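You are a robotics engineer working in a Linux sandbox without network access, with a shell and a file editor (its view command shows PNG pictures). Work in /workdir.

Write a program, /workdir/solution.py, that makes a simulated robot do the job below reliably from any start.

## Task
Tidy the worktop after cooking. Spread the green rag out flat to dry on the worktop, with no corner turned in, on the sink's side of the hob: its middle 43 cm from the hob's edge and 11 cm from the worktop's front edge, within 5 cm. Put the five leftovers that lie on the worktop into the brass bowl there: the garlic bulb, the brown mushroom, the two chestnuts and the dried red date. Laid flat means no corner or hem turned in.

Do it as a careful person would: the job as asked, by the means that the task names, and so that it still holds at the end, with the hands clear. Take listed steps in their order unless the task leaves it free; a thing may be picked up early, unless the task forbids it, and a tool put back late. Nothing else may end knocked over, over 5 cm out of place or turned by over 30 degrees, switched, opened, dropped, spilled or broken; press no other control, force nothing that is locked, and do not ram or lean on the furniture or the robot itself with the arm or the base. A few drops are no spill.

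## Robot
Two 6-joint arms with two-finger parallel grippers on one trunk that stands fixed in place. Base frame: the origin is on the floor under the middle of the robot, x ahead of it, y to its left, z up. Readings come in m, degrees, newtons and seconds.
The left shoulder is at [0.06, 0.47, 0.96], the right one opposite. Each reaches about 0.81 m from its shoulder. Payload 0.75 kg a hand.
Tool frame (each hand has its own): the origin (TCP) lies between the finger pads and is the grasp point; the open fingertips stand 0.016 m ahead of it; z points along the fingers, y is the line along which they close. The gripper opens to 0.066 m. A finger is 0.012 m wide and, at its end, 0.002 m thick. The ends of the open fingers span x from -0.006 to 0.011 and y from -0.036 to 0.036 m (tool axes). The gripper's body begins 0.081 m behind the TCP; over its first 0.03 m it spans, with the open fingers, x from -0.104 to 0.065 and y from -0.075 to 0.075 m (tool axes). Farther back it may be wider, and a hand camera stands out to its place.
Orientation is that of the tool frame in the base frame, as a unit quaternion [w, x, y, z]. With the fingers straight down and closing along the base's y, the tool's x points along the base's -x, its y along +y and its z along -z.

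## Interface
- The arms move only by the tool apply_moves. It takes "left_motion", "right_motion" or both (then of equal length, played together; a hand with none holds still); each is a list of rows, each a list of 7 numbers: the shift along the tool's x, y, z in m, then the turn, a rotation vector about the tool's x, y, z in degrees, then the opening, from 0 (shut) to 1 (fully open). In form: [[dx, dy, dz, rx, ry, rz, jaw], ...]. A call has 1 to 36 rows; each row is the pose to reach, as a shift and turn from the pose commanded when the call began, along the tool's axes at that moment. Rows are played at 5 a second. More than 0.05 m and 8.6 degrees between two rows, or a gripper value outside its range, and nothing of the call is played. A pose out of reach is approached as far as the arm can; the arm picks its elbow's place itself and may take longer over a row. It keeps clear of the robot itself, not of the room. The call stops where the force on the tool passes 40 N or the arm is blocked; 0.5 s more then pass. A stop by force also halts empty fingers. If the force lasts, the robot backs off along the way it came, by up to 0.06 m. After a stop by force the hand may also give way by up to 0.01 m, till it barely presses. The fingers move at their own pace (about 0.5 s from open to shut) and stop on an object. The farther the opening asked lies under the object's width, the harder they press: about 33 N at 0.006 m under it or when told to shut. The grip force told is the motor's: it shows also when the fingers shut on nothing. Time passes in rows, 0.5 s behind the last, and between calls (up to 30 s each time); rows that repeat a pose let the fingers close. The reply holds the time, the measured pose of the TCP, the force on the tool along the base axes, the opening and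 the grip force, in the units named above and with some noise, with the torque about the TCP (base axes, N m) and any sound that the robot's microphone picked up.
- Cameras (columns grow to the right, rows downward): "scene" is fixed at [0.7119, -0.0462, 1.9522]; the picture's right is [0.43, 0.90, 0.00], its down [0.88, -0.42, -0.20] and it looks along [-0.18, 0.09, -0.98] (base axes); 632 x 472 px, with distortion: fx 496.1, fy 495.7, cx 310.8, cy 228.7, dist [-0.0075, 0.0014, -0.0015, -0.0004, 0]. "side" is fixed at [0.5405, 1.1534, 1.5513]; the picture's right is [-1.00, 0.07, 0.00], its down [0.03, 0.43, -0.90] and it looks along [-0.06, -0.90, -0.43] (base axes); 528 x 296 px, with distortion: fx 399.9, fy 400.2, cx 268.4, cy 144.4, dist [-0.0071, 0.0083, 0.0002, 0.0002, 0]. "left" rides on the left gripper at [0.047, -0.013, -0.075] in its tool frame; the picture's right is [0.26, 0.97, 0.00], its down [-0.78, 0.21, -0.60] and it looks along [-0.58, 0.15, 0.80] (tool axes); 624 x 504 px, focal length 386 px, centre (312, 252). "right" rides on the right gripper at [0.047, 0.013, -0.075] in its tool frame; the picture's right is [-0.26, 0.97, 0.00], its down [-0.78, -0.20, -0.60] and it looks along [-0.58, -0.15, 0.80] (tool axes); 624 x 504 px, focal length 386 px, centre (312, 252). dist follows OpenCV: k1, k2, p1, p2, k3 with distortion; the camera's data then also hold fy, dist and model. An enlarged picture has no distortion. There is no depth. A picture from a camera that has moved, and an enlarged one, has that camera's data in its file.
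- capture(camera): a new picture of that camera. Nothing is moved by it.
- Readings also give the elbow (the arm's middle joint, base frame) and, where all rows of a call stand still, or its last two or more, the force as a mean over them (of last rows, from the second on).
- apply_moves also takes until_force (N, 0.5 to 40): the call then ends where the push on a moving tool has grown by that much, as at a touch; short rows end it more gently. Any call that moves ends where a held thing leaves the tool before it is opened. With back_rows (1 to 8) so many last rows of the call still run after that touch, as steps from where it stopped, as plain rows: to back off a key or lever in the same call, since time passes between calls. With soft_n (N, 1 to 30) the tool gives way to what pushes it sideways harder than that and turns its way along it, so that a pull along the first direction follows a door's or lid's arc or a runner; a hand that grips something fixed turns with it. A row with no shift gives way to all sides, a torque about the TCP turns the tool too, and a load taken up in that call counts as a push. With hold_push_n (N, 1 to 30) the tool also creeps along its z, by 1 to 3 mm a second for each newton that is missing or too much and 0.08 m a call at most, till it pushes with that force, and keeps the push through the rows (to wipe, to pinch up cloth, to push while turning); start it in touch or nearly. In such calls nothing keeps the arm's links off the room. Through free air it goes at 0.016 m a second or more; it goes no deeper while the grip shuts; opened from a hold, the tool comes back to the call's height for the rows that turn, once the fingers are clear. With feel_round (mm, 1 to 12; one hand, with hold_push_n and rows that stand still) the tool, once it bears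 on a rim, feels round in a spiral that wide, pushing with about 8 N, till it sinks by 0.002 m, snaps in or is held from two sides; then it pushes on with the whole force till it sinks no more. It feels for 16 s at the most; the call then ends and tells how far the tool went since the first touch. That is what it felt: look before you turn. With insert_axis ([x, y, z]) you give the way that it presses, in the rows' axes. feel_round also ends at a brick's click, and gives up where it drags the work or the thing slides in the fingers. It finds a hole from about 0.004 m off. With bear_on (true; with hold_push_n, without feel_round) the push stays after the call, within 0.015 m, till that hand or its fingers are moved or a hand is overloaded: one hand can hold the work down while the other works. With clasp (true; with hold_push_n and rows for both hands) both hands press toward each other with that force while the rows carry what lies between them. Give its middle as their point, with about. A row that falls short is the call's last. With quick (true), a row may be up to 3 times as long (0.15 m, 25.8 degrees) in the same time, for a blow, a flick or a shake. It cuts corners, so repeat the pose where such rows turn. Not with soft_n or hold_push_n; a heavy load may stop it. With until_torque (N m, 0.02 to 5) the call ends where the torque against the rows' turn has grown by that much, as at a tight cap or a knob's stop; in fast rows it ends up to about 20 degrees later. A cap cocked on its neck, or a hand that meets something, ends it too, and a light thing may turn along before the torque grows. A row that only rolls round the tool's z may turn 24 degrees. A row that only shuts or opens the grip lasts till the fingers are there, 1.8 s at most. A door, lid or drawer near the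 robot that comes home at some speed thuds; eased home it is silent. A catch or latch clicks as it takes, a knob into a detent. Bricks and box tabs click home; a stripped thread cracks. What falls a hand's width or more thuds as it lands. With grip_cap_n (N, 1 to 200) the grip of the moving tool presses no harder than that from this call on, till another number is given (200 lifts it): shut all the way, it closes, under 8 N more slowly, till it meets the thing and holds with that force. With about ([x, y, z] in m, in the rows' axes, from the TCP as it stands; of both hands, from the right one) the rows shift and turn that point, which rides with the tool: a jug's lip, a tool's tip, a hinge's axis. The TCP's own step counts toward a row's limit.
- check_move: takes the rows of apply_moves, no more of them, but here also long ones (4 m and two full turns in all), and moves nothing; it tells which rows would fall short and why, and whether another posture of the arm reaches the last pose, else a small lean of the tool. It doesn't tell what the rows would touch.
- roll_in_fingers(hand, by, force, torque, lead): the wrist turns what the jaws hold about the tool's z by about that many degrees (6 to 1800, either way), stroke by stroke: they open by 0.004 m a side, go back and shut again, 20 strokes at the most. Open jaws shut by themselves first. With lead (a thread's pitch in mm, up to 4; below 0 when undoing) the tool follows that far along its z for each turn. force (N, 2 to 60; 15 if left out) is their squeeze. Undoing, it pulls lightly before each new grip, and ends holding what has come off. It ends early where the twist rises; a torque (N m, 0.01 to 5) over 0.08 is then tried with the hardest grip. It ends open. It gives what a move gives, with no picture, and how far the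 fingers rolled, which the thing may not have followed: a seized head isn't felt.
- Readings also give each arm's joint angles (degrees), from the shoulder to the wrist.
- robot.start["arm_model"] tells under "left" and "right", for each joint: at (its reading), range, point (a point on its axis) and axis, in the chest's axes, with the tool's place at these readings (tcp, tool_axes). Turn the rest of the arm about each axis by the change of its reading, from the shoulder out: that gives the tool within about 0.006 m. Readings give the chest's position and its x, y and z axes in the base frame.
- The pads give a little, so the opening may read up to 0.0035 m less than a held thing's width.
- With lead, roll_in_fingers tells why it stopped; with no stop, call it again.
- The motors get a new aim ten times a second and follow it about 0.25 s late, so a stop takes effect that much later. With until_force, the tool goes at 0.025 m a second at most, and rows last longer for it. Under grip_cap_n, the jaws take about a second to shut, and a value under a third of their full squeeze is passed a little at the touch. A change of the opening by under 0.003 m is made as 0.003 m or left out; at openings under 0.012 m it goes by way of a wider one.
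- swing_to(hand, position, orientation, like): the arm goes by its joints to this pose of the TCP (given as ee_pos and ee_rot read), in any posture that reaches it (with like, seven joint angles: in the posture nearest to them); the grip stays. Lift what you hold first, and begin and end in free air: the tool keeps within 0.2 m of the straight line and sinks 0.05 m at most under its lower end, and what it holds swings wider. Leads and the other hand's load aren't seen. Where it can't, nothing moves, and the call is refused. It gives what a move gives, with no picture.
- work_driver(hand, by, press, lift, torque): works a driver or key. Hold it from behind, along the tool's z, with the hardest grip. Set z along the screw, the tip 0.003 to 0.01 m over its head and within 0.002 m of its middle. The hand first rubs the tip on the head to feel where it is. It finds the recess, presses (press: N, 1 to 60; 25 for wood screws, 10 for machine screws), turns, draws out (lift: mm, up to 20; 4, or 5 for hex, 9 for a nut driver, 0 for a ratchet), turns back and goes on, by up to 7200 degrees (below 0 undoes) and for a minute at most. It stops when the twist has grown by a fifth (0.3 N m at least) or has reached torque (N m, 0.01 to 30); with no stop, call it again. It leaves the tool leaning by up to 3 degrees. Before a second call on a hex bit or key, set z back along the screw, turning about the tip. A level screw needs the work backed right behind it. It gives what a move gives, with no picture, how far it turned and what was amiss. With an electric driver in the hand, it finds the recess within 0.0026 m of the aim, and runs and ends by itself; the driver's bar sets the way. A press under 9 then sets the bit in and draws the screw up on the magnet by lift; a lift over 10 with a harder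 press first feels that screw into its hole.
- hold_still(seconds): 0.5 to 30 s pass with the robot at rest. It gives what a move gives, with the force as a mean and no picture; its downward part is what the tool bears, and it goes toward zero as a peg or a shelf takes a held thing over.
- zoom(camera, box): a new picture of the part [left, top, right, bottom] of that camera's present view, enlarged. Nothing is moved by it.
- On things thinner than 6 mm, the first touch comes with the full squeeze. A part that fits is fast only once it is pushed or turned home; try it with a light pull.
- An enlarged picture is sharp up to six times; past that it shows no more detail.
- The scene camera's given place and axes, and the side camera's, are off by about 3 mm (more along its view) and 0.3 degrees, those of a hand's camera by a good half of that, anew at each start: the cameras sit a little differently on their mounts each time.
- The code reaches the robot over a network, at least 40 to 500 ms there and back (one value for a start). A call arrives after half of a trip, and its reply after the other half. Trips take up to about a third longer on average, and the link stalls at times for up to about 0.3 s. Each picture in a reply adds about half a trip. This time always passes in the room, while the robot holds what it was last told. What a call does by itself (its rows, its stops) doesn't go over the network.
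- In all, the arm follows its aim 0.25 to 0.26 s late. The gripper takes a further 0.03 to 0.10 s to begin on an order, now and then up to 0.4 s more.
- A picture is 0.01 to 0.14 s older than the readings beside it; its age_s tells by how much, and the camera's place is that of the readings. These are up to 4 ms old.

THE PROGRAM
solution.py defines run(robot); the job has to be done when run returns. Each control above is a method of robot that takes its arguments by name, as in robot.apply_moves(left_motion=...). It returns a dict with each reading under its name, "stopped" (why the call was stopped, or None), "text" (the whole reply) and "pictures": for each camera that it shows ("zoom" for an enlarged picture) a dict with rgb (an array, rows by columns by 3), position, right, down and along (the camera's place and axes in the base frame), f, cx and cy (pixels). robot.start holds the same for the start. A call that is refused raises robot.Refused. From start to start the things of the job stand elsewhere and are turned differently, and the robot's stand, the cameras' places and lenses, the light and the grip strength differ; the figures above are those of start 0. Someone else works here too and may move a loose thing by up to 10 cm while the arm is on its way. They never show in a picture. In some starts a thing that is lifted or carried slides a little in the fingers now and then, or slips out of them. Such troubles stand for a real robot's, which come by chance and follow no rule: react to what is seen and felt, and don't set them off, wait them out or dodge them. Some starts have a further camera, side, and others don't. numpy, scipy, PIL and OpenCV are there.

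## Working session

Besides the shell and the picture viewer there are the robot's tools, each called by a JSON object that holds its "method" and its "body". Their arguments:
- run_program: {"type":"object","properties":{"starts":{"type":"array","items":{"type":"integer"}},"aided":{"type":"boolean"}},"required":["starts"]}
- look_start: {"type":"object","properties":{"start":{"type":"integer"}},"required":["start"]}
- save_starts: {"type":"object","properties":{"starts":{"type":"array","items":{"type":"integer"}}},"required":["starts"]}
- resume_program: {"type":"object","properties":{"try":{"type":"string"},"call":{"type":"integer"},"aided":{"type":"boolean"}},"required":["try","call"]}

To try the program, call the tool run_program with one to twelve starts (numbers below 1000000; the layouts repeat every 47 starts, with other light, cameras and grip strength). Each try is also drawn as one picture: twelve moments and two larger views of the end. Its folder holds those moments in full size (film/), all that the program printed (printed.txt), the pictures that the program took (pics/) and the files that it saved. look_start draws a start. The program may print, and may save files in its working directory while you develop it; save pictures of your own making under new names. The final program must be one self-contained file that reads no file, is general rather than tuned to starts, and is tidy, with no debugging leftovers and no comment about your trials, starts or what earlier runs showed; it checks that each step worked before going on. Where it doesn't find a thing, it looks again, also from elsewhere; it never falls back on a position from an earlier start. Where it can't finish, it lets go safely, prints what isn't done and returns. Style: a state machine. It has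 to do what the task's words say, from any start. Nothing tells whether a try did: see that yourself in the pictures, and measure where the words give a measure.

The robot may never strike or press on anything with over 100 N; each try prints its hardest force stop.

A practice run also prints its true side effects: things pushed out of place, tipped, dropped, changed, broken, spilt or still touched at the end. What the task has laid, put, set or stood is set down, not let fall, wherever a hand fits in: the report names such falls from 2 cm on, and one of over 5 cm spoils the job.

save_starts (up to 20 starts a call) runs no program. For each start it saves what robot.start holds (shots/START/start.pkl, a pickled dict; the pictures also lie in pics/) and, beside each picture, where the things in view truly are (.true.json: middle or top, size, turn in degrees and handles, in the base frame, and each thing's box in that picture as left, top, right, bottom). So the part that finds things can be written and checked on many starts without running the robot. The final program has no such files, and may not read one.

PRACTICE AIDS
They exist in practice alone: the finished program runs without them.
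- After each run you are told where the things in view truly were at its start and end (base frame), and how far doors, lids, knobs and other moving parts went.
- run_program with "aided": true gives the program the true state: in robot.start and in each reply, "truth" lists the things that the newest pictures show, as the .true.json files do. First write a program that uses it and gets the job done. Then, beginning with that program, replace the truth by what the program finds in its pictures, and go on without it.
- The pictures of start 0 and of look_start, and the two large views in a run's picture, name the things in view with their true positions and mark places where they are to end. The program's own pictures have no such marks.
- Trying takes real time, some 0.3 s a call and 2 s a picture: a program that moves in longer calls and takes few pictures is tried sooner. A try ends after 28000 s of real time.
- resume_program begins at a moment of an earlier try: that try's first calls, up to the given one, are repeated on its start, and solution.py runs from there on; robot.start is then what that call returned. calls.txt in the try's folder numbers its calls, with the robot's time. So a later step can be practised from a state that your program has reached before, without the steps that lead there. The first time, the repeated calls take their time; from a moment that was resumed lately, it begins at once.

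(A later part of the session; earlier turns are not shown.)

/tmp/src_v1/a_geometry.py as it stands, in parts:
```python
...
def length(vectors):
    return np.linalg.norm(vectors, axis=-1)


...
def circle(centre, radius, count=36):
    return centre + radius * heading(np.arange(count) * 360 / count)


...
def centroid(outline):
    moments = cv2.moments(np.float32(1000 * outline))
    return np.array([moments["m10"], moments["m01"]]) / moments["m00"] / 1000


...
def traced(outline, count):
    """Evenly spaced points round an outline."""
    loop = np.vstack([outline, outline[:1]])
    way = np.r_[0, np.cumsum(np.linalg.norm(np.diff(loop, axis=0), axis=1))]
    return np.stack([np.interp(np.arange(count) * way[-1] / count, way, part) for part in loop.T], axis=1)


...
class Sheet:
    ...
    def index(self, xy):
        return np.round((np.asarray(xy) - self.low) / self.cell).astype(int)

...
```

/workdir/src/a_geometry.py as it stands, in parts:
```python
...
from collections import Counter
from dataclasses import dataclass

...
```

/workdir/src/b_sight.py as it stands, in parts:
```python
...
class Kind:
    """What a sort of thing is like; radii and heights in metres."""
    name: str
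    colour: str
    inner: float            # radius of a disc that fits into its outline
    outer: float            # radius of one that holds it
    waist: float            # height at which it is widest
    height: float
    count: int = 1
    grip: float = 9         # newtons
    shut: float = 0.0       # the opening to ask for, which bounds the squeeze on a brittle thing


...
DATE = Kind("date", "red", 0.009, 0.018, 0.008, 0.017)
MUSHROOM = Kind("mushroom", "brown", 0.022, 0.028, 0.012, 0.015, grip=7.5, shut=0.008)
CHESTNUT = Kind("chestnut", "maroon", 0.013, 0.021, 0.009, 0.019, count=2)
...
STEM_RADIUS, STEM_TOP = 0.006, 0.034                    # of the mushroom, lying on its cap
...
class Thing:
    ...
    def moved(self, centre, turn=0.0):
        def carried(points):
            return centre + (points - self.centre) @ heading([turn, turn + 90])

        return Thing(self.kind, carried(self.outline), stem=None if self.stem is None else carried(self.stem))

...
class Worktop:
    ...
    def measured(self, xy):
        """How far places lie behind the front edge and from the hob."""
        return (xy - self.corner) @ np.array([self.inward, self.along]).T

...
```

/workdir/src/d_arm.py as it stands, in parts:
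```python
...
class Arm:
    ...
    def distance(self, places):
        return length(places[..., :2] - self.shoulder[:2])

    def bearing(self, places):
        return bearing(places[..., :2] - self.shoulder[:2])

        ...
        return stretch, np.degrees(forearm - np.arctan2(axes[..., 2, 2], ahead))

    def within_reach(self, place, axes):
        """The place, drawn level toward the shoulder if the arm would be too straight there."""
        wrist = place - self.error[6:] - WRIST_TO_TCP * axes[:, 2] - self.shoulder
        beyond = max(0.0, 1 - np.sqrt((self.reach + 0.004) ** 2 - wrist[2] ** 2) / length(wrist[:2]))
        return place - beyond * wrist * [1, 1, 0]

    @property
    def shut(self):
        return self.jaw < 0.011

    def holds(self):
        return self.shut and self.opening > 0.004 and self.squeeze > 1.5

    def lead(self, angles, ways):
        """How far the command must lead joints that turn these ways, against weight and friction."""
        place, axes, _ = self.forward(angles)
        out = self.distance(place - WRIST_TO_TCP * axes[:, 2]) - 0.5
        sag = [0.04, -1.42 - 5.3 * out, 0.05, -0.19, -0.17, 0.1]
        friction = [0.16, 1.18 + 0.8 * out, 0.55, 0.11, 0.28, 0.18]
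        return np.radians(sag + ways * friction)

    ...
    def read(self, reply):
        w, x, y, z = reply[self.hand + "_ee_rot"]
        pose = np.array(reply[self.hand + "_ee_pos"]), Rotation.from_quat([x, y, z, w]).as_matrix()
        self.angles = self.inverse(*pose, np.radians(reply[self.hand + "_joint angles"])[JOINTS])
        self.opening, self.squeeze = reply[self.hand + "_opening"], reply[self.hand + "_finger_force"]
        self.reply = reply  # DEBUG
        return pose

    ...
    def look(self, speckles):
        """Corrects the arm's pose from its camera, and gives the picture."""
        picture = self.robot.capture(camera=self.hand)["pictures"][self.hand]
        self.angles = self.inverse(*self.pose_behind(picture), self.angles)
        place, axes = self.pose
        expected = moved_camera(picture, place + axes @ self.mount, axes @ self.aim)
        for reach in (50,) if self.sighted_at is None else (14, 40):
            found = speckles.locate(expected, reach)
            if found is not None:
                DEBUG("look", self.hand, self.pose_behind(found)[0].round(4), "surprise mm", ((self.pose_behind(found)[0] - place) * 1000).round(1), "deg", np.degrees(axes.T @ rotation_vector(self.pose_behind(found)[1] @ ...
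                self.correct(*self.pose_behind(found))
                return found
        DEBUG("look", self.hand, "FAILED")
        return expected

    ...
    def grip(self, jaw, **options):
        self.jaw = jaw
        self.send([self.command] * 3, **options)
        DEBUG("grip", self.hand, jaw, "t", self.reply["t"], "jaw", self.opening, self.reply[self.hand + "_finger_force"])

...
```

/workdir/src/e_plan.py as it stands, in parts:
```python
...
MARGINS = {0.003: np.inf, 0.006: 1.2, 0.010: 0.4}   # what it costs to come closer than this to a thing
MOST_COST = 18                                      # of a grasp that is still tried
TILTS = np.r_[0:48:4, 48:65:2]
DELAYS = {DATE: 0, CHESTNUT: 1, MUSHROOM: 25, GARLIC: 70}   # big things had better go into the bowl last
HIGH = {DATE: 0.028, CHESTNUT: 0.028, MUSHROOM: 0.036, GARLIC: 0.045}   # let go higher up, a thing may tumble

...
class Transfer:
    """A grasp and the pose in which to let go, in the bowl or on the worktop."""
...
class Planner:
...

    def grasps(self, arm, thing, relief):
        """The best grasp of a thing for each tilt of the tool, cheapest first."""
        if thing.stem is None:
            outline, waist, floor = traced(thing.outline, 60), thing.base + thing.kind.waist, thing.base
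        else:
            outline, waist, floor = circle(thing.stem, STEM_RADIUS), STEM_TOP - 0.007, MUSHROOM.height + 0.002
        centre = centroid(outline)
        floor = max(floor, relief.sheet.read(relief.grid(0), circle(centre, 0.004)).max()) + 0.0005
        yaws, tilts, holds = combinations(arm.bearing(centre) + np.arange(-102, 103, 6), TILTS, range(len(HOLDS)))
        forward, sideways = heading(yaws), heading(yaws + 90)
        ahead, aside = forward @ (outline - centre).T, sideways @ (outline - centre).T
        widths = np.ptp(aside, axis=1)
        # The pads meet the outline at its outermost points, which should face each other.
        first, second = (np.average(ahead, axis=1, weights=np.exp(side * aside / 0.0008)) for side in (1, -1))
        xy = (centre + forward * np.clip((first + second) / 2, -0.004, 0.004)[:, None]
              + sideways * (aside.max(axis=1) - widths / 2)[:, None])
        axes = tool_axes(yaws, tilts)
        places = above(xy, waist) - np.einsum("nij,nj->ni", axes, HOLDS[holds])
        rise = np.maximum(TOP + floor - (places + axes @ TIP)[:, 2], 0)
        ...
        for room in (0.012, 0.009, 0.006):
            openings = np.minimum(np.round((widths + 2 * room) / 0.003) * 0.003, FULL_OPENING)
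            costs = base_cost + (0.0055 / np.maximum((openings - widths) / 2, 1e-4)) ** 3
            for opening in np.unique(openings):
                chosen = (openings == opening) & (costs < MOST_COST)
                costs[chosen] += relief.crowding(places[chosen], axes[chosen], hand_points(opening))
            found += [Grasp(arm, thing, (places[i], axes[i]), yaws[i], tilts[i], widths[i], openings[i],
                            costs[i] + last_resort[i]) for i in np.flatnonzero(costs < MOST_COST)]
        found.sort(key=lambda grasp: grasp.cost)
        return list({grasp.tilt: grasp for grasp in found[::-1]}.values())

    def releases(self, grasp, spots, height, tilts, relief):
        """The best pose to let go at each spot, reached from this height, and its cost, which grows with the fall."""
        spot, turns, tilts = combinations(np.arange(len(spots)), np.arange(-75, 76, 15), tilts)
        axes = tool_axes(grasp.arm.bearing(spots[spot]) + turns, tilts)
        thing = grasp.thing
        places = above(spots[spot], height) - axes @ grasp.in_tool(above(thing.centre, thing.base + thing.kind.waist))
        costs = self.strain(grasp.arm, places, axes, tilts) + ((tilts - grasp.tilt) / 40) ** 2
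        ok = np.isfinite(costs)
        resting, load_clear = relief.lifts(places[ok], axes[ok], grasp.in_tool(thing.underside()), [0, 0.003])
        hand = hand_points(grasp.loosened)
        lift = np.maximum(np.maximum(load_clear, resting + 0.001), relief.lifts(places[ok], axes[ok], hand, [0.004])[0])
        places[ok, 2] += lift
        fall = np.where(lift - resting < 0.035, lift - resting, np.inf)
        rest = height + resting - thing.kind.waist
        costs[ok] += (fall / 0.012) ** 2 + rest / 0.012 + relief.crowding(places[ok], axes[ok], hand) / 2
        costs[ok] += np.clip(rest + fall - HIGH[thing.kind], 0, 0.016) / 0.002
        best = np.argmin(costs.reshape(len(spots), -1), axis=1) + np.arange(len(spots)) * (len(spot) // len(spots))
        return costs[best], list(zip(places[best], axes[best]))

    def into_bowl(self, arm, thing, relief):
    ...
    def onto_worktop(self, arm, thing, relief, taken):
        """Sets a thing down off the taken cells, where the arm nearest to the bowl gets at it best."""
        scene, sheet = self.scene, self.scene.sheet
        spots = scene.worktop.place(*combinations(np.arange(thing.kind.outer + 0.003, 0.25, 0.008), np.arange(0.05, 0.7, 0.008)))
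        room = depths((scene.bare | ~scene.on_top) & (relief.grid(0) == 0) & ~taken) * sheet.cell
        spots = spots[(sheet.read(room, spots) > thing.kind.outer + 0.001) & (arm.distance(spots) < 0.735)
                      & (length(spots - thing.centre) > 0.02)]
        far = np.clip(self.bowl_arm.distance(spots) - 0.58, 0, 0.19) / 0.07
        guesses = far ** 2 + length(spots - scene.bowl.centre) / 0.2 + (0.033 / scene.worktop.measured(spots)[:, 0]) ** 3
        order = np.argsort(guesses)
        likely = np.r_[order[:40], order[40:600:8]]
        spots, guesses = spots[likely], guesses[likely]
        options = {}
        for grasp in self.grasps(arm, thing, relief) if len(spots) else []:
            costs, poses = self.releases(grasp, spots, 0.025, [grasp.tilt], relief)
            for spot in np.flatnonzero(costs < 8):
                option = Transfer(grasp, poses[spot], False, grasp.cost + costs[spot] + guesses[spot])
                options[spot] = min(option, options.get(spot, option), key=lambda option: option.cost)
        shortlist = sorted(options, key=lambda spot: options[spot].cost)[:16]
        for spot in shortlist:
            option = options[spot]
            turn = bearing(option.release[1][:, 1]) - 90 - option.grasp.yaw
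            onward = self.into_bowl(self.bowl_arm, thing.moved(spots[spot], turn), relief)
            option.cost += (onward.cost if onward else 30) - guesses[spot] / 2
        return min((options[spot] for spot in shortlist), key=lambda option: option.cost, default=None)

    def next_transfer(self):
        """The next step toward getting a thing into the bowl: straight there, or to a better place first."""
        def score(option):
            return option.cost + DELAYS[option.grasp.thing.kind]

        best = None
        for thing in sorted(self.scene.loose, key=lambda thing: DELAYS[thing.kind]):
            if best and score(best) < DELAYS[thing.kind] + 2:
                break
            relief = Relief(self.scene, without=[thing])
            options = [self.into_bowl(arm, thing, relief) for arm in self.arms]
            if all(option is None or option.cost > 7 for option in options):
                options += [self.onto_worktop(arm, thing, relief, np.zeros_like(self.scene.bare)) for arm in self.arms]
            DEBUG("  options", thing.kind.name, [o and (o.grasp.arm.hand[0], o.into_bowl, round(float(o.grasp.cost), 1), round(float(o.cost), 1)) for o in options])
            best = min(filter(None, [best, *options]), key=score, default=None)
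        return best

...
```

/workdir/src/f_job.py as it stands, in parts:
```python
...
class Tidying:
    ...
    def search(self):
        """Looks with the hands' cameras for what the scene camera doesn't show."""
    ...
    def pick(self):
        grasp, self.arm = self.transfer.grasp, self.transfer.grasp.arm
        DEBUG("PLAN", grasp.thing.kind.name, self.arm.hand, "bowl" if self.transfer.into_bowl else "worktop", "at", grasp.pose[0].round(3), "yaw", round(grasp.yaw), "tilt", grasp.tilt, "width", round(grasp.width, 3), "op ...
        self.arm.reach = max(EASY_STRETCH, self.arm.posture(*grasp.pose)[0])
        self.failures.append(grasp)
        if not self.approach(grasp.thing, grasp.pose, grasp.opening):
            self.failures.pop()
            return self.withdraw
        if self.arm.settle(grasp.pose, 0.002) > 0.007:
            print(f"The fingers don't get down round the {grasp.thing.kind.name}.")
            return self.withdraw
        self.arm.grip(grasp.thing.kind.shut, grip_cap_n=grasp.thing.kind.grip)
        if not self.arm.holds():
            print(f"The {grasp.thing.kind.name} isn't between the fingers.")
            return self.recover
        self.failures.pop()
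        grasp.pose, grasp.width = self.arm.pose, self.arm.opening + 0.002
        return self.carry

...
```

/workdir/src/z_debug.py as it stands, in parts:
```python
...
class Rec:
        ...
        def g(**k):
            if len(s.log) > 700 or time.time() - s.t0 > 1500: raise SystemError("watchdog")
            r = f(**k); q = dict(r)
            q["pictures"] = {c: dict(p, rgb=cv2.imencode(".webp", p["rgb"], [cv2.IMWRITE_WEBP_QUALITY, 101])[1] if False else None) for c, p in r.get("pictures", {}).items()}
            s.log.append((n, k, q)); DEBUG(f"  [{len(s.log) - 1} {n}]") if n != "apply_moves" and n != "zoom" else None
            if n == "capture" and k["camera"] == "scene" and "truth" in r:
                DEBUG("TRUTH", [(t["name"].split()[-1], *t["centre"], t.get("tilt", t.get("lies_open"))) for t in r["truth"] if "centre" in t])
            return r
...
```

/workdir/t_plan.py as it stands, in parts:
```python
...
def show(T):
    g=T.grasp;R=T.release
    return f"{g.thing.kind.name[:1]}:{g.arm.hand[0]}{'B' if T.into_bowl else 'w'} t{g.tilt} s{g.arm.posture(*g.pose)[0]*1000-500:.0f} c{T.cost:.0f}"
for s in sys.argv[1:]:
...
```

{"method": "run_program", "body": {"starts": [237,260,291]}}

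```text
start 237: the program ran to its end; ended at 54 s after 37 calls; force stops 0; side effects: shiitake broken; shiitake is still touched; picture: runs/028_start237/film.png
truly, at the start (base frame, m): green rag middle [0.56, 0.199, 0.881], its own corners [[0.495, 0.259, 0.881], [0.528, 0.116, 0.881], [0.625, 0.14, 0.881], [0.591, 0.281, 0.881]], 100% lying open; worktop top [0.64, -0.2, 0.88], turned -90.0 degrees; dried jujube middle [0.485, -0.375, 0.888], turned -90.0 degrees; brass bowl middle [0.515, -0.214, 0.908], turned -90.0 degrees; garlic bulb middle [0.585, -0.322, 0.898], turned 3.0 degrees; shiitake mushroom middle [0.641, -0.094, 0.897], turned -73.0 degrees; chestnut middle [0.485, -0.025, 0.89], turned -90.0 degrees; chestnut middle [0.485, 0.03, 0.89], turned -90.0 degrees
truly, at the end (base frame, m): green rag middle [0.56, 0.199, 0.881], its own corners [[0.495, 0.259, 0.881], [0.528, 0.116, 0.881], [0.625, 0.14, 0.881], [0.591, 0.281, 0.881]], 100% lying open; worktop top [0.64, -0.2, 0.88], turned -90.0 degrees; dried jujube middle [0.485, -0.375, 0.888], turned -90.0 degrees; brass bowl middle [0.515, -0.214, 0.908], turned -90.0 degrees; garlic bulb middle [0.585, -0.322, 0.898], turned 3.0 degrees; shiitake mushroom middle [0.645, -0.096, 0.897], turned -72.0 degrees; chestnut middle [0.485, -0.025, 0.89], turned -90.0 degrees; chestnut middle [0.485, 0.03, 0.89], turned -90.0 degrees; top kitchen drawer middle [0.679, -0.125, 0.655], slid to 0.0 (shut 0.0, open 0.4); wooden pot board middle [0.9, -0.3, 0.887], turned -87.0 degrees; black soup pot middle [0.9, -0.3, 0.941], turned -110.0 degrees; scourer bowl middle [0.901, 0.112, 0.912], turned -90.0 degrees; steel scourer middle [0.901, 0.112, 0.901], turned -90.0 degrees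; black soup pot lid middle [0.9, -0.3, 1.014], turned -90.0 degrees
truly, parts that move: top kitchen drawer slides from 0 (shut) to 400 (open) mm: 0 at the start, 0 to 0 on the way, 0 at the end; middle kitchen drawer slides from 0 (shut) to 400 (open) mm: 0 at the start, 0 to 0 on the way, 0 at the end
5>49.2/3.5 7>48.1/5.5 9>47.7/6.7 11>47.4/9.4 13>46.6/12.1 15>46.2/14.4 17>45.9/16.5 19>44.4/18.4 21>42.9/18.4 24>41.8/18.7 27>40.3/20.6 30>35.2/30.0

start 260: the program ran to its end; ended at 53 s after 34 calls; force stops 0; side effects: shiitake broken; shiitake is still touched; picture: runs/028_start260/film.png
truly, at the start (base frame, m): green rag middle [0.61, 0.299, 0.881], its own corners [[0.545, 0.359, 0.881], [0.578, 0.216, 0.881], [0.675, 0.24, 0.881], [0.641, 0.381, 0.881]], 100% lying open; worktop top [0.69, -0.1, 0.88], turned -90.0 degrees; dried jujube middle [0.535, -0.275, 0.888], turned -90.0 degrees; brass bowl middle [0.565, -0.114, 0.908], turned -90.0 degrees; garlic bulb middle [0.677, -0.192, 0.898], turned 72.0 degrees; shiitake mushroom middle [0.611, 0.052, 0.897], turned 157.0 degrees; chestnut middle [0.535, 0.075, 0.89], turned -90.0 degrees; chestnut middle [0.535, 0.13, 0.89], turned -90.0 degrees
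truly, at the end (base frame, m): green rag middle [0.61, 0.299, 0.881], its own corners [[0.545, 0.359, 0.881], [0.578, 0.216, 0.881], [0.675, 0.24, 0.881], [0.641, 0.381, 0.881]], 100% lying open; worktop top [0.69, -0.1, 0.88], turned -90.0 degrees; dried jujube middle [0.535, -0.275, 0.888], turned -90.0 degrees; brass bowl middle [0.565, -0.114, 0.908], turned -90.0 degrees; garlic bulb middle [0.677, -0.192, 0.898], turned 72.0 degrees; shiitake mushroom middle [0.613, 0.051, 0.897], turned 157.0 degrees; chestnut middle [0.535, 0.075, 0.89], turned -90.0 degrees; chestnut middle [0.535, 0.13, 0.89], turned -90.0 degrees; top kitchen drawer middle [0.729, -0.026, 0.655], slid to 0.0 (shut 0.0, open 0.4); steel scourer middle [0.951, 0.212, 0.901], turned -90.0 degrees; scourer bowl middle [0.951, 0.212, 0.912], turned -90.0 degrees; wooden pot board middle [0.95, -0.2, 0.887], turned -87.0 degrees; black soup pot middle [0.95, -0.2, 0.941], turned -110.0 degrees; black soup pot lid middle [0.95, -0.2, 1.014], turned -90.0 degrees
truly, parts that move: top kitchen drawer slides from 0 (shut) to 400 (open) mm: 0 at the start, 0 to 0 on the way, 0 at the end
5>48.8/4.5 7>48.8/4.4 9>48.0/7.0 11>47.6/8.9 13>47.2/10.8 15>45.6/13.6 17>43.7/15.6 19>42.5/14.8 21>41.3/16.6 24>39.0/20.4 27>34.3/24.8

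start 291: the program ran to its end; ended at 48 s after 34 calls; force stops 0; side effects: shiitake broken; shiitake is still touched; picture: runs/028_start291/film.png
truly, at the start (base frame, m): green rag middle [0.56, 0.249, 0.881], its own corners [[0.495, 0.309, 0.881], [0.528, 0.166, 0.881], [0.625, 0.19, 0.881], [0.591, 0.331, 0.881]], 100% lying open; worktop top [0.64, -0.15, 0.88], turned -90.0 degrees; dried jujube middle [0.485, -0.325, 0.888], turned -90.0 degrees; brass bowl middle [0.515, -0.164, 0.908], turned -90.0 degrees; garlic bulb middle [0.625, -0.182, 0.898], turned -168.0 degrees; shiitake mushroom middle [0.62, -0.011, 0.897], turned 27.0 degrees; chestnut middle [0.485, 0.025, 0.89], turned -90.0 degrees; chestnut middle [0.485, 0.08, 0.89], turned -90.0 degrees
truly, at the end (base frame, m): green rag middle [0.56, 0.249, 0.881], its own corners [[0.495, 0.309, 0.881], [0.528, 0.166, 0.881], [0.625, 0.19, 0.881], [0.591, 0.331, 0.881]], 100% lying open; worktop top [0.64, -0.15, 0.88], turned -90.0 degrees; dried jujube middle [0.485, -0.325, 0.888], turned -90.0 degrees; brass bowl middle [0.515, -0.164, 0.908], turned -90.0 degrees; garlic bulb middle [0.625, -0.182, 0.898], turned -168.0 degrees; shiitake mushroom middle [0.62, -0.015, 0.897], turned 26.0 degrees; chestnut middle [0.485, 0.025, 0.89], turned -90.0 degrees; chestnut middle [0.485, 0.08, 0.89], turned -90.0 degrees; top kitchen drawer middle [0.679, -0.075, 0.655], slid to 0.0 (shut 0.0, open 0.4); steel scourer middle [0.901, 0.162, 0.901], turned -90.0 degrees; scourer bowl middle [0.901, 0.162, 0.912], turned -90.0 degrees; wooden pot board middle [0.9, -0.25, 0.887], turned -87.0 degrees; black soup pot middle [0.9, -0.25, 0.941], turned -110.0 degrees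; black soup pot lid middle [0.9, -0.25, 1.014], turned -90.0 degrees; middle kitchen drawer middle [0.685, -0.075, 0.459], slid to 0.0 (shut 0.0, open 0.4)
truly, parts that move: top kitchen drawer slides from 0 (shut) to 400 (open) mm: 0 at the start, 0 to 0 on the way, 0 at the end; middle kitchen drawer slides from 0 (shut) to 400 (open) mm: 0 at the start, 0 to 0 on the way, 0 at the end
5>48.5/4.5 7>48.5/4.1 9>47.8/6.1 11>47.5/8.0 13>46.7/11.0 15>46.4/12.5 17>45.2/16.5 19>43.3/15.9 21>42.9/16.4 24>41.0/18.8 27>37.1/25.8
```

```bash
cd /workdir && cat lib.py | head -20; cat t_stress.py; ls shots | tr '\n' ' '
```

```text
import glob
exec(''.join(open(f).read() for f in sorted(glob.glob('/workdir/src/[a-y]_*.py')))+open('/workdir/src/z_debug.py').read())
from lib import *
import lib,json,sys,time,types
from t_see import see
lib.DEBUG=lambda *a:None
seed,count=int(sys.argv[1]),int(sys.argv[2]); only=[int(a) for a in sys.argv[3:]]
def gap(a,b):
    if cv2.pointPolygonTest(np.float32(b.outline),tuple(map(float,a.centre)),False)>0: return -1
    return min(-cv2.pointPolygonTest(np.float32(b.outline),tuple(map(float,p)),True) for p in traced(a.outline,24))
for trial in only or range(seed,seed+count):
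    rng=np.random.default_rng(trial);s=rng.integers(47)
    d=pickle.load(open(f'shots/{s}/start.pkl','rb'));sc=see([d['pictures']['scene']]);sc.gathered=[];sc.heap=sc.heap[:0]
    if len(sc.loose)<5: continue
    arms=[Arm(types.SimpleNamespace(start=d),h) for h in HANDS];o=[];victim=(sc.loose+[sc.rag,sc.bowl])[rng.choice(7,p=[.08,.42,.12,.12,.2,.03,.03])];note=''
    def disturb(th):
        global victim,note
        if th is not victim: return False
        victim=None
        for _ in range(200):
            n=th.moved(th.centre+rng.uniform(.07,.1)*heading(rng.uniform(0,360)));m=sc.worktop.measured(n.outline)
            if m[:,0].min()>-.004-.02*(th.kind is BOWL) and m[:,1].min()>.006 and m[:,1].max()<.745 and all(gap(n,t)>.007 and gap(t,n)>.007 for t in sc.things if t is not th):
                note=f'{th.kind.name}->{(sc.worktop.measured(n.centre)*1000).round().astype(int)} d{min(a.distance(n.centre) for a in arms):.3f}'
                if th.kind is RAG: sc.rag=n
                elif th.kind is BOWL: sc.bowl=n
                else: sc.loose[sc.loose.index(th)]=n
                return True
    def do(T):
        g=T.grasp;th=g.thing
        if disturb(th) or T.into_bowl and disturb(sc.bowl): return
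        c=T.release[0]+T.release[1]@g.in_tool(above(th.centre,th.kind.waist))
        o.append(f"{th.kind.name[:1]}:{g.arm.hand[0]}{'B' if T.into_bowl else 'w'}{g.cost:.0f}")
        n=th.moved(c[:2],bearing(T.release[1][:,1])-90-g.yaw);sc.loose.remove(th)
        if T.into_bowl:
            n.base=max(.006,c[2]-TOP-th.kind.waist-.008);o[-1]+=f'h{(c[2]-TOP-th.kind.waist)*1000:.0f}'
            if th.kind in (MUSHROOM,GARLIC): n.base=.018;sc.gathered.append(n)
            else: sc.heap=np.vstack([sc.heap,sc.sheet.xy[sc.sheet.filled(n.outline)]])
        else: sc.loose.append(n)
    bad=''
    for k in range(16):
        P=Planner(sc,arms,[]);T=None
        if length(sc.rag.centre-sc.worktop.place(.11,.43))>.015 and 'rag' not in o:
            S=P.next_slide()
            if S:
                B=P.in_the_way(S.laid)
                if not B:
                    if not disturb(sc.rag): sc.rag=S.laid;o.append('rag')
                    continue
                T=P.set_aside(B[0],P.swept(S.laid))
            if T is None: bad+=' ORDER' if S else ' NOSLIDE'
        if not sc.loose: break
        T=T or P.next_transfer()
        if T is None: bad+=' STUCK';break
        do(T)
    else: bad+=' LOOP'
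    print(trial,s,(sc.worktop.corner-[.473,-.342]).round(2),note,' '.join(o),bad and '!!'+bad,flush=True)
    if only:
        for th in sc.loose:
            R=Relief(sc,without=[th]);P=Planner(sc,arms,[])
            print('  ',th.kind.name,th.centre.round(3),'bowl',sc.bowl.centre.round(3),[(a.hand,a.distance(th.centre).round(3),[(int(g.tilt),round(g.cost,1)) for g in P.grasps(a,th,R)]) for a in arms],[P.into_bowl(a,th,R) is not None for a in arms])
0 1 10 1000 11 12 13 14 15 16 17 18 19 2 20 2001 21 22 23 24 25 26 27 28 29 3 30 30002 31 32 33 34 35 36 37 38 39 4 40 400003 41 42 43 44 45 46 47 48 49 5 50 51 6 60 61 7 777777 8 9 999999 
```

```bash
cd /workdir && cp -r src /tmp/src_stem && python3 - <<'EOF'
import re
p='src/e_plan.py';s=open(p).read()
s=s.replace("GARLIC: 0.045}   # let go higher up, a thing may tumble","GARLIC: 0.040}   # let go higher up, a thing may tumble")
s=s.replace("""        costs[ok] += np.clip(rest + fall - HIGH[thing.kind], 0, 0.016) / 0.002
""","""        too_high = rest + fall - HIGH[thing.kind]
        costs[ok] += np.clip(too_high, 0, 0.016) / 0.002 + 40 * (too_high > 0.016)
""")
s=s.replace("np.arange(thing.kind.outer + 0.003, 0.25, 0.008)","np.arange(thing.kind.inner + 0.003, 0.25, 0.008)")
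old=s[s.index("        far = np.clip(self.bowl_arm.distance(spots)"):s.index("    def next_transfer")]
new='''        far = self.bowl_arm.distance(spots)
        guesses = ((np.maximum(far - 0.58, 0) / 0.07) ** 2 + 40 * (far > 0.755) + length(spots - scene.bowl.centre) / 0.2
                   + (0.033 / scene.worktop.measured(spots)[:, 0]) ** 3)
        order = np.argsort(guesses)
        likely = np.r_[order[:100], order[100:900:8]]
        spots, guesses = spots[likely], guesses[likely]
        options = {}
        for grasp in self.grasps(arm, thing, relief) if len(spots) else []:
            costs, poses = self.releases(grasp, spots, 0.025, [grasp.tilt], relief)
            for spot in np.flatnonzero(costs < 8):
                option = Transfer(grasp, poses[spot], False, grasp.cost + costs[spot] + guesses[spot])
                options[spot] = min(option, options.get(spot, option), key=lambda option: option.cost)
        best = None
        for count, spot in enumerate(sorted(options, key=lambda spot: options[spot].cost)[:48]):
            option = options[spot]
            if count >= 16 and best.cost < option.cost + 12:
                break
            turn = bearing(option.release[1][:, 1]) - 90 - option.grasp.yaw
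            onward = self.into_bowl(self.bowl_arm, thing.moved(spots[spot], turn), relief)
            option.cost += (onward.cost if onward else 80) - guesses[spot] / 2
            best = min(option, best or option, key=lambda option: option.cost)
        return best

'''
s=s.replace(old,new)
s=s.replace("        if thing.stem is None:\n","        if thing.stem is None or os.environ.get('CAP'):\n")
open(p,'w').write(s)
EOF
(CAP=1 timeout 560 python3 t_plan.py $(seq 0 23) > /tmp/cap_a.txt 2>&1 &) ; CAP=1 timeout 560 python3 t_plan.py $(seq 24 46) > /tmp/cap_b.txt 2>&1; sleep 5; cat /tmp/cap_a.txt /tmp/cap_b.txt | python3 -c "
import sys,re
for l in sys.stdin:
    p=l.split(' | ');print(p[0].split('s ')[0]+'s',' | '.join(x.strip().split('s ',1)[-1] if i==0 else x.strip() for i,x in enumerate(p) if re.search(r'(^|s )[mg]:|STUCK|NO',x)), 'maxh',max(map(int,re.findall(r'[cd]:\w+ t\d+ s\S+ c\d+ h(\d+)',l)or[0])))"
```

```text
0 [0.01 0.01] 23s m:lw t36 s54 c12 @[ 25 354] | m:rB t44 s56 c7 h36 | g:rB t20 s53 c5 h40 maxh 27
1 [-0.  0.] 19s m:lw t36 s56 c13 @[ 25 346] | m:rB t50 s55 c9 h36 | g:rB t12 s66 c5 h38 maxh 27
2 [ 0.01 -0.1 ] 5s m:rw t40 s81 c12 @[ 49 106] | m:rB t20 s-49 c7 h33 | g:rB t8 s56 c4 h38 maxh 25
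3 [-0. -0.] 18s m:lw t44 s74 c14 @[ 25 338] | m:rB t48 s64 c9 h36 | g:rB t12 s47 c4 h40 maxh 27
4 [ 0.   -0.04] 6s m:lw t36 s57 c11 @[ 25 354] | m:rB t36 s57 c7 h33 | g:rB t8 s48 c5 h40 maxh 26
5 [ 0. -0.] 19s m:rw t40 s75 c13 @[ 49 114] | m:rB t24 s-37 c7 h38 | g:rB t16 s54 c4 h37 maxh 28
6 [-0.  0.] 14s m:lw t48 s74 c14 @[ 25 346] | m:rB t48 s60 c8 h36 | g:rB t12 s37 c4 h40 maxh 28
7 [0.   0.01] 19s m:lw t32 s60 c12 @[ 25 354] | m:rB t44 s57 c8 h35 | g:rB t8 s54 c5 h39 maxh 27
8 [-0.  0.] 23s m:lw t48 s61 c13 @[ 25 354] | m:rB t40 s57 c7 h36 | g:rB t12 s60 c5 h40 maxh 27
9 [ 0.   -0.04] 16s m:rw t50 s80 c12 @[113 138] | m:rB t24 s51 c6 h35 | g:rB t20 s88 c30 h35 maxh 25
10 [ 0.01 -0.05] 5s m:rw t24 s78 c11 @[145 138] | m:rB t20 s56 c6 h37 | g:rB t8 s51 c5 h39 maxh 27
11 [ 0. -0.] 22s m:lw t32 s62 c12 @[ 25 354] | m:rB t40 s60 c8 h37 | g:rB t12 s59 c5 h40 maxh 27
12 [ 0.01 -0.1 ] 5s m:rw t44 s67 c11 @[185 146] | m:rB t28 s50 c6 h36 | g:rB t0 s34 c4 h36 maxh 25
13 [ 0.05 -0.04] 18s m:lw t48 s70 c15 @[ 25 346] | m:rB t44 s63 c8 h36 | g:rB t28 s-2 c6 h43 maxh 26
14 [ 0.05 -0.05] 25s m:rw t50 s81 c14 @[57 58] | m:rB t0 s52 c7 h39 | g:rw t24 s55 c7 @[103  98] | g:rB t16 s56 c5 h41 maxh 30
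15 [ 0.01 -0.04] 7s m:lw t48 s78 c14 @[ 25 346] | m:rB t44 s56 c7 h36 | g:rB t16 s54 c5 h40 maxh 26
16 [0.01 0.05] 24s m:lw t24 s50 c16 @[ 25 354] | m:rB t48 s77 c12 h38 | g:rB t40 s58 c9 h44 maxh 33
17 [0.   0.05] 23s m:lw t32 s61 c15 @[ 25 346] | m:rB t48 s76 c10 h36 | g:rB t8 s50 c5 h40 maxh 32
18 [0.   0.05] 26s m:lw t32 s61 c16 @[ 25 346] | m:rB t50 s71 c14 h41 | g:rw t16 s48 c9 @[63 98] | g:rB t12 s60 c7 h43 maxh 40
19 [-0.  0.] 19s m:lw t36 s52 c14 @[ 25 346] | m:rB t48 s62 c8 h31 | g:rB t16 s51 c4 h40 maxh 27
20 [-0.  0.] 17s m:lw t36 s61 c12 @[ 25 346] | m:rB t48 s59 c8 h31 | g:rB t0 s45 c4 h40 maxh 26
21 [-0.    0.04] 24s m:lw t20 s58 c16 @[ 25 346] | m:lB t20 s57 c14 h45 | g:rB t12 s60 c11 h49 maxh 36
22 [-0.   -0.05] 6s m:rw t48 s64 c11 @[201 114] | m:rB t28 s60 c6 h35 | g:rB t0 s39 c4 h40 maxh 25
24 [-0.   -0.05] 7s m:rw t44 s77 c12 @[ 49 106] | m:rB t0 s16 c6 h34 | g:rB t12 s58 c4 h40 maxh 24
25 [ 0.05 -0.  ] 23s m:lw t40 s74 c15 @[ 25 354] | m:rB t48 s66 c8 h34 | g:rB t40 s67 c8 h42 maxh 28
26 [0.05 0.  ] 21s m:lw t36 s70 c15 @[ 25 354] | m:rB t48 s66 c8 h36 | g:rB t20 s55 c6 h40 maxh 29
27 [ 0.   -0.04] 12s m:rw t48 s78 c13 @[ 57 114] | m:rB t4 s24 c7 h38 | g:rB t24 s55 c6 h40 maxh 24
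28 [0. 0.] 21s m:lw t32 s58 c12 @[ 25 354] | m:rB t48 s57 c8 h36 | g:rB t8 s52 c5 h40 maxh 27
29 [ 0.05 -0.05] 17s m:rw t52 s78 c16 @[ 33 114] | m:rB t20 s-11 c6 h36 | g:rB t24 s59 c7 h43 maxh 30
30 [0.05 0.  ] 24s m:rw t48 s70 c14 @[ 73 114] | m:rB t20 s44 c8 h38 | g:rB t36 s59 c10 h42 maxh 28
31 [-0. -0.] 14s m:lw t48 s68 c14 @[ 25 354] | m:rB t48 s64 c9 h35 maxh 28
32 [-0.  -0.1] 7s m:rw t40 s55 c10 @[ 89 138] | m:rB t24 s8 c7 h36 | g:rB t16 s64 c5 h41 maxh 25
33 [ 0.  -0.1] 6s m:rw t36 s65 c10 @[161 138] | m:rB t20 s47 c6 h36 | g:rB t0 s17 c4 h39 maxh 25
34 [ 0.06 -0.05] 22s m:rw t52 s83 c15 @[121 114] | m:rB t24 s58 c8 h39 | g:rw t12 s24 c8 @[63 98] | g:rB t12 s43 c6 h43 maxh 29
35 [-0.    0.01] 26s m:lw t28 s42 c13 @[ 25 346] | m:rB t48 s67 c9 h37 | g:rB t16 s6 c5 h39 maxh 28
36 [0.05 0.01] 19s m:lw t44 s59 c16 @[ 25 346] | m:rB t52 s69 c10 h37 | g:rB t16 s55 c5 h41 maxh 28
37 [0.01 0.  ] 17s m:lw t36 s56 c12 @[ 25 346] | m:rB t44 s59 c7 h35 | g:rB t4 s52 c4 h40 maxh 27
38 [-0.   -0.06] 7s m:rw t32 s77 c11 @[ 57 106] | m:rB t20 s-43 c6 h36 | g:rB t8 s56 c4 h39 maxh 25
39 [-0.  0.] 19s m:lw t28 s60 c12 @[ 25 346] | m:rB t50 s57 c8 h35 | g:rB t28 s60 c6 h42 maxh 27
40 [0.01 0.06] 27s m:lw t28 s57 c17 @[ 25 346] | m:lB t20 s48 c14 h51 | g:rw t12 s60 c11 @[63 90] | g:rB t8 s51 c10 h46 maxh 40
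41 [-0.   -0.05] 7s m:rw t48 s63 c12 @[209 130] | m:rB t32 s59 c7 h37 | g:rB t0 s43 c5 h40 maxh 25
42 [0.05 0.  ] 19s m:lw t52 s79 c19 @[ 25 346] | m:rB t48 s61 c9 h35 | g:rB t12 s58 c5 h38 maxh 28
43 [-0.  0.] 9s g:rB t4 s58 c4 h39 | STUCK ['mushroom'] maxh 28
44 [0. 0.] 19s m:lw t28 s51 c12 @[ 25 354] | m:rB t44 s54 c7 h36 | g:rB t0 s53 c4 h38 maxh 27
45 [0. 0.] 26s m:lw t28 s59 c13 @[ 25 346] | m:rB t48 s65 c8 h36 | g:rB t28 s60 c8 h41 maxh 27
46 [ 0. -0.] 18s m:rw t48 s83 c16 @[ 41 122] | m:rB t12 s6 c6 h36 | g:rB t16 s55 c5 h38 maxh 27
```

```bash
cd /workdir && python3 - <<'EOF'
p='src/e_plan.py';s=open(p).read()
old=s[s.index("    def grasps(self, arm, thing, relief):"):s.index("        centre = centroid(outline)\n        floor = max")]
new='''    def grasps(self, arm, thing, relief):
        """The best grasp of a thing for each tilt of the tool; a stem, which is easily crushed, is second choice."""
        found = self.grasps_round(arm, thing, relief, traced(thing.outline, 60), thing.base + thing.kind.waist, thing.base)
        if thing.stem is not None and all(grasp.cost > STEM_COST + 2 for grasp in found):
            stem = circle(thing.stem, STEM_RADIUS), STEM_TOP - 0.007, MUSHROOM.height + 0.002
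            found += [replace(grasp, cost=grasp.cost + STEM_COST) for grasp in self.grasps_round(arm, thing, relief, *stem)]
        return list({grasp.tilt: grasp for grasp in sorted(found, key=lambda grasp: -grasp.cost)}.values())

    def grasps_round(self, arm, thing, relief, outline, waist, floor):
        """The grasps of an outline at the height of waist, with the fingertips above floor."""
'''
s=s.replace(old,new)
s=s.replace("""        found.sort(key=lambda grasp: grasp.cost)
        return list({grasp.tilt: grasp for grasp in found[::-1]}.values())
""","""        return found
""")
s=s.replace("""MOST_COST = 18                                      # of a grasp that is still tried
""","""MOST_COST, STEM_COST = 18, 10                       # of a grasp that is still tried; of one by the mushroom's stem
""")
s=s.replace("""    @property
    def loosened(self):""","""    @property
    def force(self):
        \"\"\"The grip to ask for; on something thin the fingers overshoot it.\"\"\"
        return 9 if self.width > 0.015 else 5

    @property
    def loosened(self):""")
s=s.replace("(0.033 / scene.worktop","(0.037 / scene.worktop")
open(p,'w').write(s)
p='src/a_geometry.py';s=open(p).read()
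s=s.replace("from dataclasses import dataclass","from dataclasses import dataclass, replace")
open(p,'w').write(s)
p='src/b_sight.py';s=open(p).read()
s=s.replace("""    grip: float = 9         # newtons
    shut: float = 0.0       # the opening to ask for, which bounds the squeeze on a brittle thing
""","").replace(", grip=7.5, shut=0.008","")
open(p,'w').write(s)
p='src/d_arm.py';s=open(p).read()
s=s.replace("return self.jaw < 0.011","return self.jaw == 0")
open(p,'w').write(s)
p='src/f_job.py';s=open(p).read()
s=s.replace("self.arm.grip(grasp.thing.kind.shut, grip_cap_n=grasp.thing.kind.grip)","self.arm.grip(0.0, grip_cap_n=grasp.force)")
open(p,'w').write(s)
p='t_plan.py';s=open(p).read()
s=s.replace("{g.thing.kind.name[:1]}:{g.arm.hand[0]}","{g.thing.kind.name[:1]}:{g.arm.hand[0]}{'S'*int(g.width<.015)}")
open(p,'w').write(s)
p='t_stress.py';s=open(p).read()
s=s.replace("{th.kind.name[:1]}:{g.arm.hand[0]}","{th.kind.name[:1]}:{g.arm.hand[0]}{'S'*int(g.width<.015)}")
open(p,'w').write(s)
EOF
./mk.sh; (timeout 560 python3 t_plan.py 43 0 9 14 16 18 21 > /tmp/cap_a.txt 2>&1 &) ; timeout 560 python3 t_plan.py 25 30 36 40 42 46 31 > /tmp/cap_b.txt 2>&1; sleep 5; cat /tmp/cap_a.txt /tmp/cap_b.txt
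```

```text
43 [-0.  0.] 14s rag t36 press[ -4 -30] sh[0 0] | d:rB t0 s-13 c3 h10 | c:rB t44 s57 c5 h25 | c:rB t54 s76 c9 h28 | m:rSB t44 s69 c19 h36 | g:rB t4 s58 c6 h40
0 [0.01 0.01] 22s m:lw t36 s54 c12 @[ 25 354] | rag t36 press[ -3 -30] sh[0 0] | d:rB t0 s-2 c3 h10 | c:rB t50 s68 c8 h16 | c:rB t54 s82 c9 h27 | m:rB t44 s56 c7 h36 | g:rB t20 s53 c5 h40
9 [ 0.   -0.04] 13s m:rw t50 s80 c12 @[113 138] | rag t40 press[-12 -19] sh[0 0] | d:rB t0 s-25 c3 h10 | c:rB t40 s63 c5 h25 | c:rB t48 s58 c7 h19 | m:rB t24 s51 c6 h35 | g:rB t20 s88 c30 h35
14 [ 0.05 -0.05] 22s m:rw t50 s81 c14 @[57 58] | rag t44 press[-11  -9] sh[0 0] | d:rB t0 s12 c3 h11 | c:rB t40 s57 c5 h24 | c:rB t50 s68 c8 h30 | m:rB t0 s52 c7 h39 | g:rw t24 s55 c8 @[103  98] | g:rB t16 s56 c5 h41
16 [0.01 0.05] 23s m:lw t24 s50 c16 @[ 25 354] | rag t28 press[ -3 -30] sh[0 0] | d:rB t0 s15 c4 h18 | c:lB t0 s40 c12 h33 | c:rB t54 s82 c14 h23 | m:rB t48 s77 c12 h38 | g:rB t40 s58 c9 h44
18 [0.   0.05] 20s m:lw t32 s61 c16 @[ 25 346] | rag t28 press[ -4 -30] sh[0 0] | d:rB t0 s14 c4 h12 | c:lB t8 s50 c13 h33 | c:lB t0 s34 c15 h40 | m:rB t50 s71 c14 h41 | g:rB t16 s48 c9 h45
21 [-0.    0.04] 23s m:lw t20 s58 c17 @[ 25 346] | rag t28 press[ -4 -30] sh[0 0] | d:rB t0 s9 c4 h12 | c:rB t54 s79 c10 h25 | c:lB t0 s40 c13 h36 | m:lB t20 s57 c14 h45 | g:rB t12 s60 c11 h49
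25 [ 0.05 -0.  ] 21s m:lw t40 s74 c16 @[ 25 354] | rag t40 press[-12 -19] sh[0 0] | d:rB t0 s37 c4 h15 | c:rB t54 s76 c10 h17 | c:lw t24 s58 c24 @[ 16 426] | c:rB t54 s83 c13 h28 | m:rB t48 s66 c8 h34 | g:rB t40 s67 c8 h42
30 [0.05 0.  ] 22s m:rw t48 s70 c14 @[ 73 114] | rag t40 press[-13 -29] sh[0 0] | d:rB t0 s32 c4 h16 | c:rB t52 s66 c8 h22 | c:lw t36 s31 c14 @[ 32 362] | c:rB t44 s80 c9 h28 | m:rB t20 s44 c8 h38 | g:rB t36 s59 c10 h42
36 [0.05 0.01] 20s m:lw t44 s59 c16 @[ 25 346] | rag t40 press[-13 -29] sh[0 0] | d:rB t0 s38 c4 h15 | c:rB t54 s80 c10 h17 | c:lw t24 s52 c25 @[ 16 410] | c:rB t54 s77 c14 h28 | m:rB t52 s69 c10 h37 | g:rB t16 s55 c5 h41
40 [0.01 0.06] 23s m:lw t28 s57 c18 @[ 25 346] | rag t28 press[ -3 -30] sh[0 0] | d:rB t0 s23 c4 h16 | c:lB t4 s25 c11 h32 | c:lB t4 s57 c14 h40 | m:lB t20 s48 c14 h51 | g:rw t12 s60 c11 @[71 90] | g:rB t8 s58 c10 h46
42 [0.05 0.  ] 17s m:lw t52 s79 c20 @[ 25 346] | rag t40 press[-14 -28] sh[0 0] | d:rB t0 s32 c4 h15 | c:rB t54 s69 c9 h18 | c:lw t24 s52 c19 @[ 24 434] | c:rB t52 s84 c12 h28 | m:rB t48 s61 c9 h35 | g:rB t12 s58 c5 h38
46 [ 0. -0.] 16s m:rw t48 s83 c16 @[ 41 122] | rag t36 press[ -4 -30] sh[0 0] | d:rB t0 s-4 c3 h10 | c:rB t44 s61 c5 h24 | c:rB t54 s78 c11 h27 | m:rB t12 s6 c6 h36 | g:rB t16 s55 c5 h38
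31 [-0. -0.] 14s m:lw t48 s68 c14 @[ 25 354] | rag t36 press[ -4 -30] sh[0 0] | d:rB t0 s-11 c3 h10 | c:rB t48 s67 c7 h25 | c:rB t54 s75 c8 h28 | m:rB t48 s64 c9 h35
```

{"method": "run_program", "body": {"starts": [307]}}

```text
start 307: the program ran to its end; ended at 265 s after 151 calls; force stops 0; side effects: none; picture: runs/029_start307/film.png
truly, at the start (base frame, m): green rag middle [0.61, 0.299, 0.881], its own corners [[0.545, 0.359, 0.881], [0.578, 0.216, 0.881], [0.675, 0.24, 0.881], [0.641, 0.381, 0.881]], 100% lying open; worktop top [0.69, -0.1, 0.88], turned -90.0 degrees; dried jujube middle [0.535, -0.275, 0.888], turned -90.0 degrees; brass bowl middle [0.565, -0.114, 0.908], turned -90.0 degrees; garlic bulb middle [0.677, -0.192, 0.898], turned 72.0 degrees; shiitake mushroom middle [0.611, 0.052, 0.897], turned 157.0 degrees; chestnut middle [0.535, 0.075, 0.89], turned -90.0 degrees; chestnut middle [0.535, 0.13, 0.89], turned -90.0 degrees
truly, at the end (base frame, m): green rag middle [0.637, 0.087, 0.881], its own corners [[0.585, 0.16, 0.881], [0.589, 0.012, 0.881], [0.688, 0.015, 0.881], [0.683, 0.161, 0.881]], 100% lying open; worktop top [0.69, -0.1, 0.88], turned -90.0 degrees; dried jujube middle [0.549, -0.1, 0.892], turned -31.0 degrees; brass bowl middle [0.565, -0.114, 0.908], turned -90.0 degrees; garlic bulb middle [0.55, -0.126, 0.911], turned 33.0 degrees; shiitake mushroom middle [0.59, -0.114, 0.922], turned 179.0 degrees; chestnut middle [0.577, -0.118, 0.894], turned -115.0 degrees; chestnut middle [0.576, -0.091, 0.897], turned -34.0 degrees
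truly, parts that move: top kitchen drawer slides from 0 (shut) to 400 (open) mm: 0 at the start, 0 to 0 on the way, 0 at the end; tap lever turns from 0 (shut) to 55 (open) degrees: 0 at the start, 0 to 0 on the way, 0 at the end
The rag is laid out and the leftovers are in the bowl.
```

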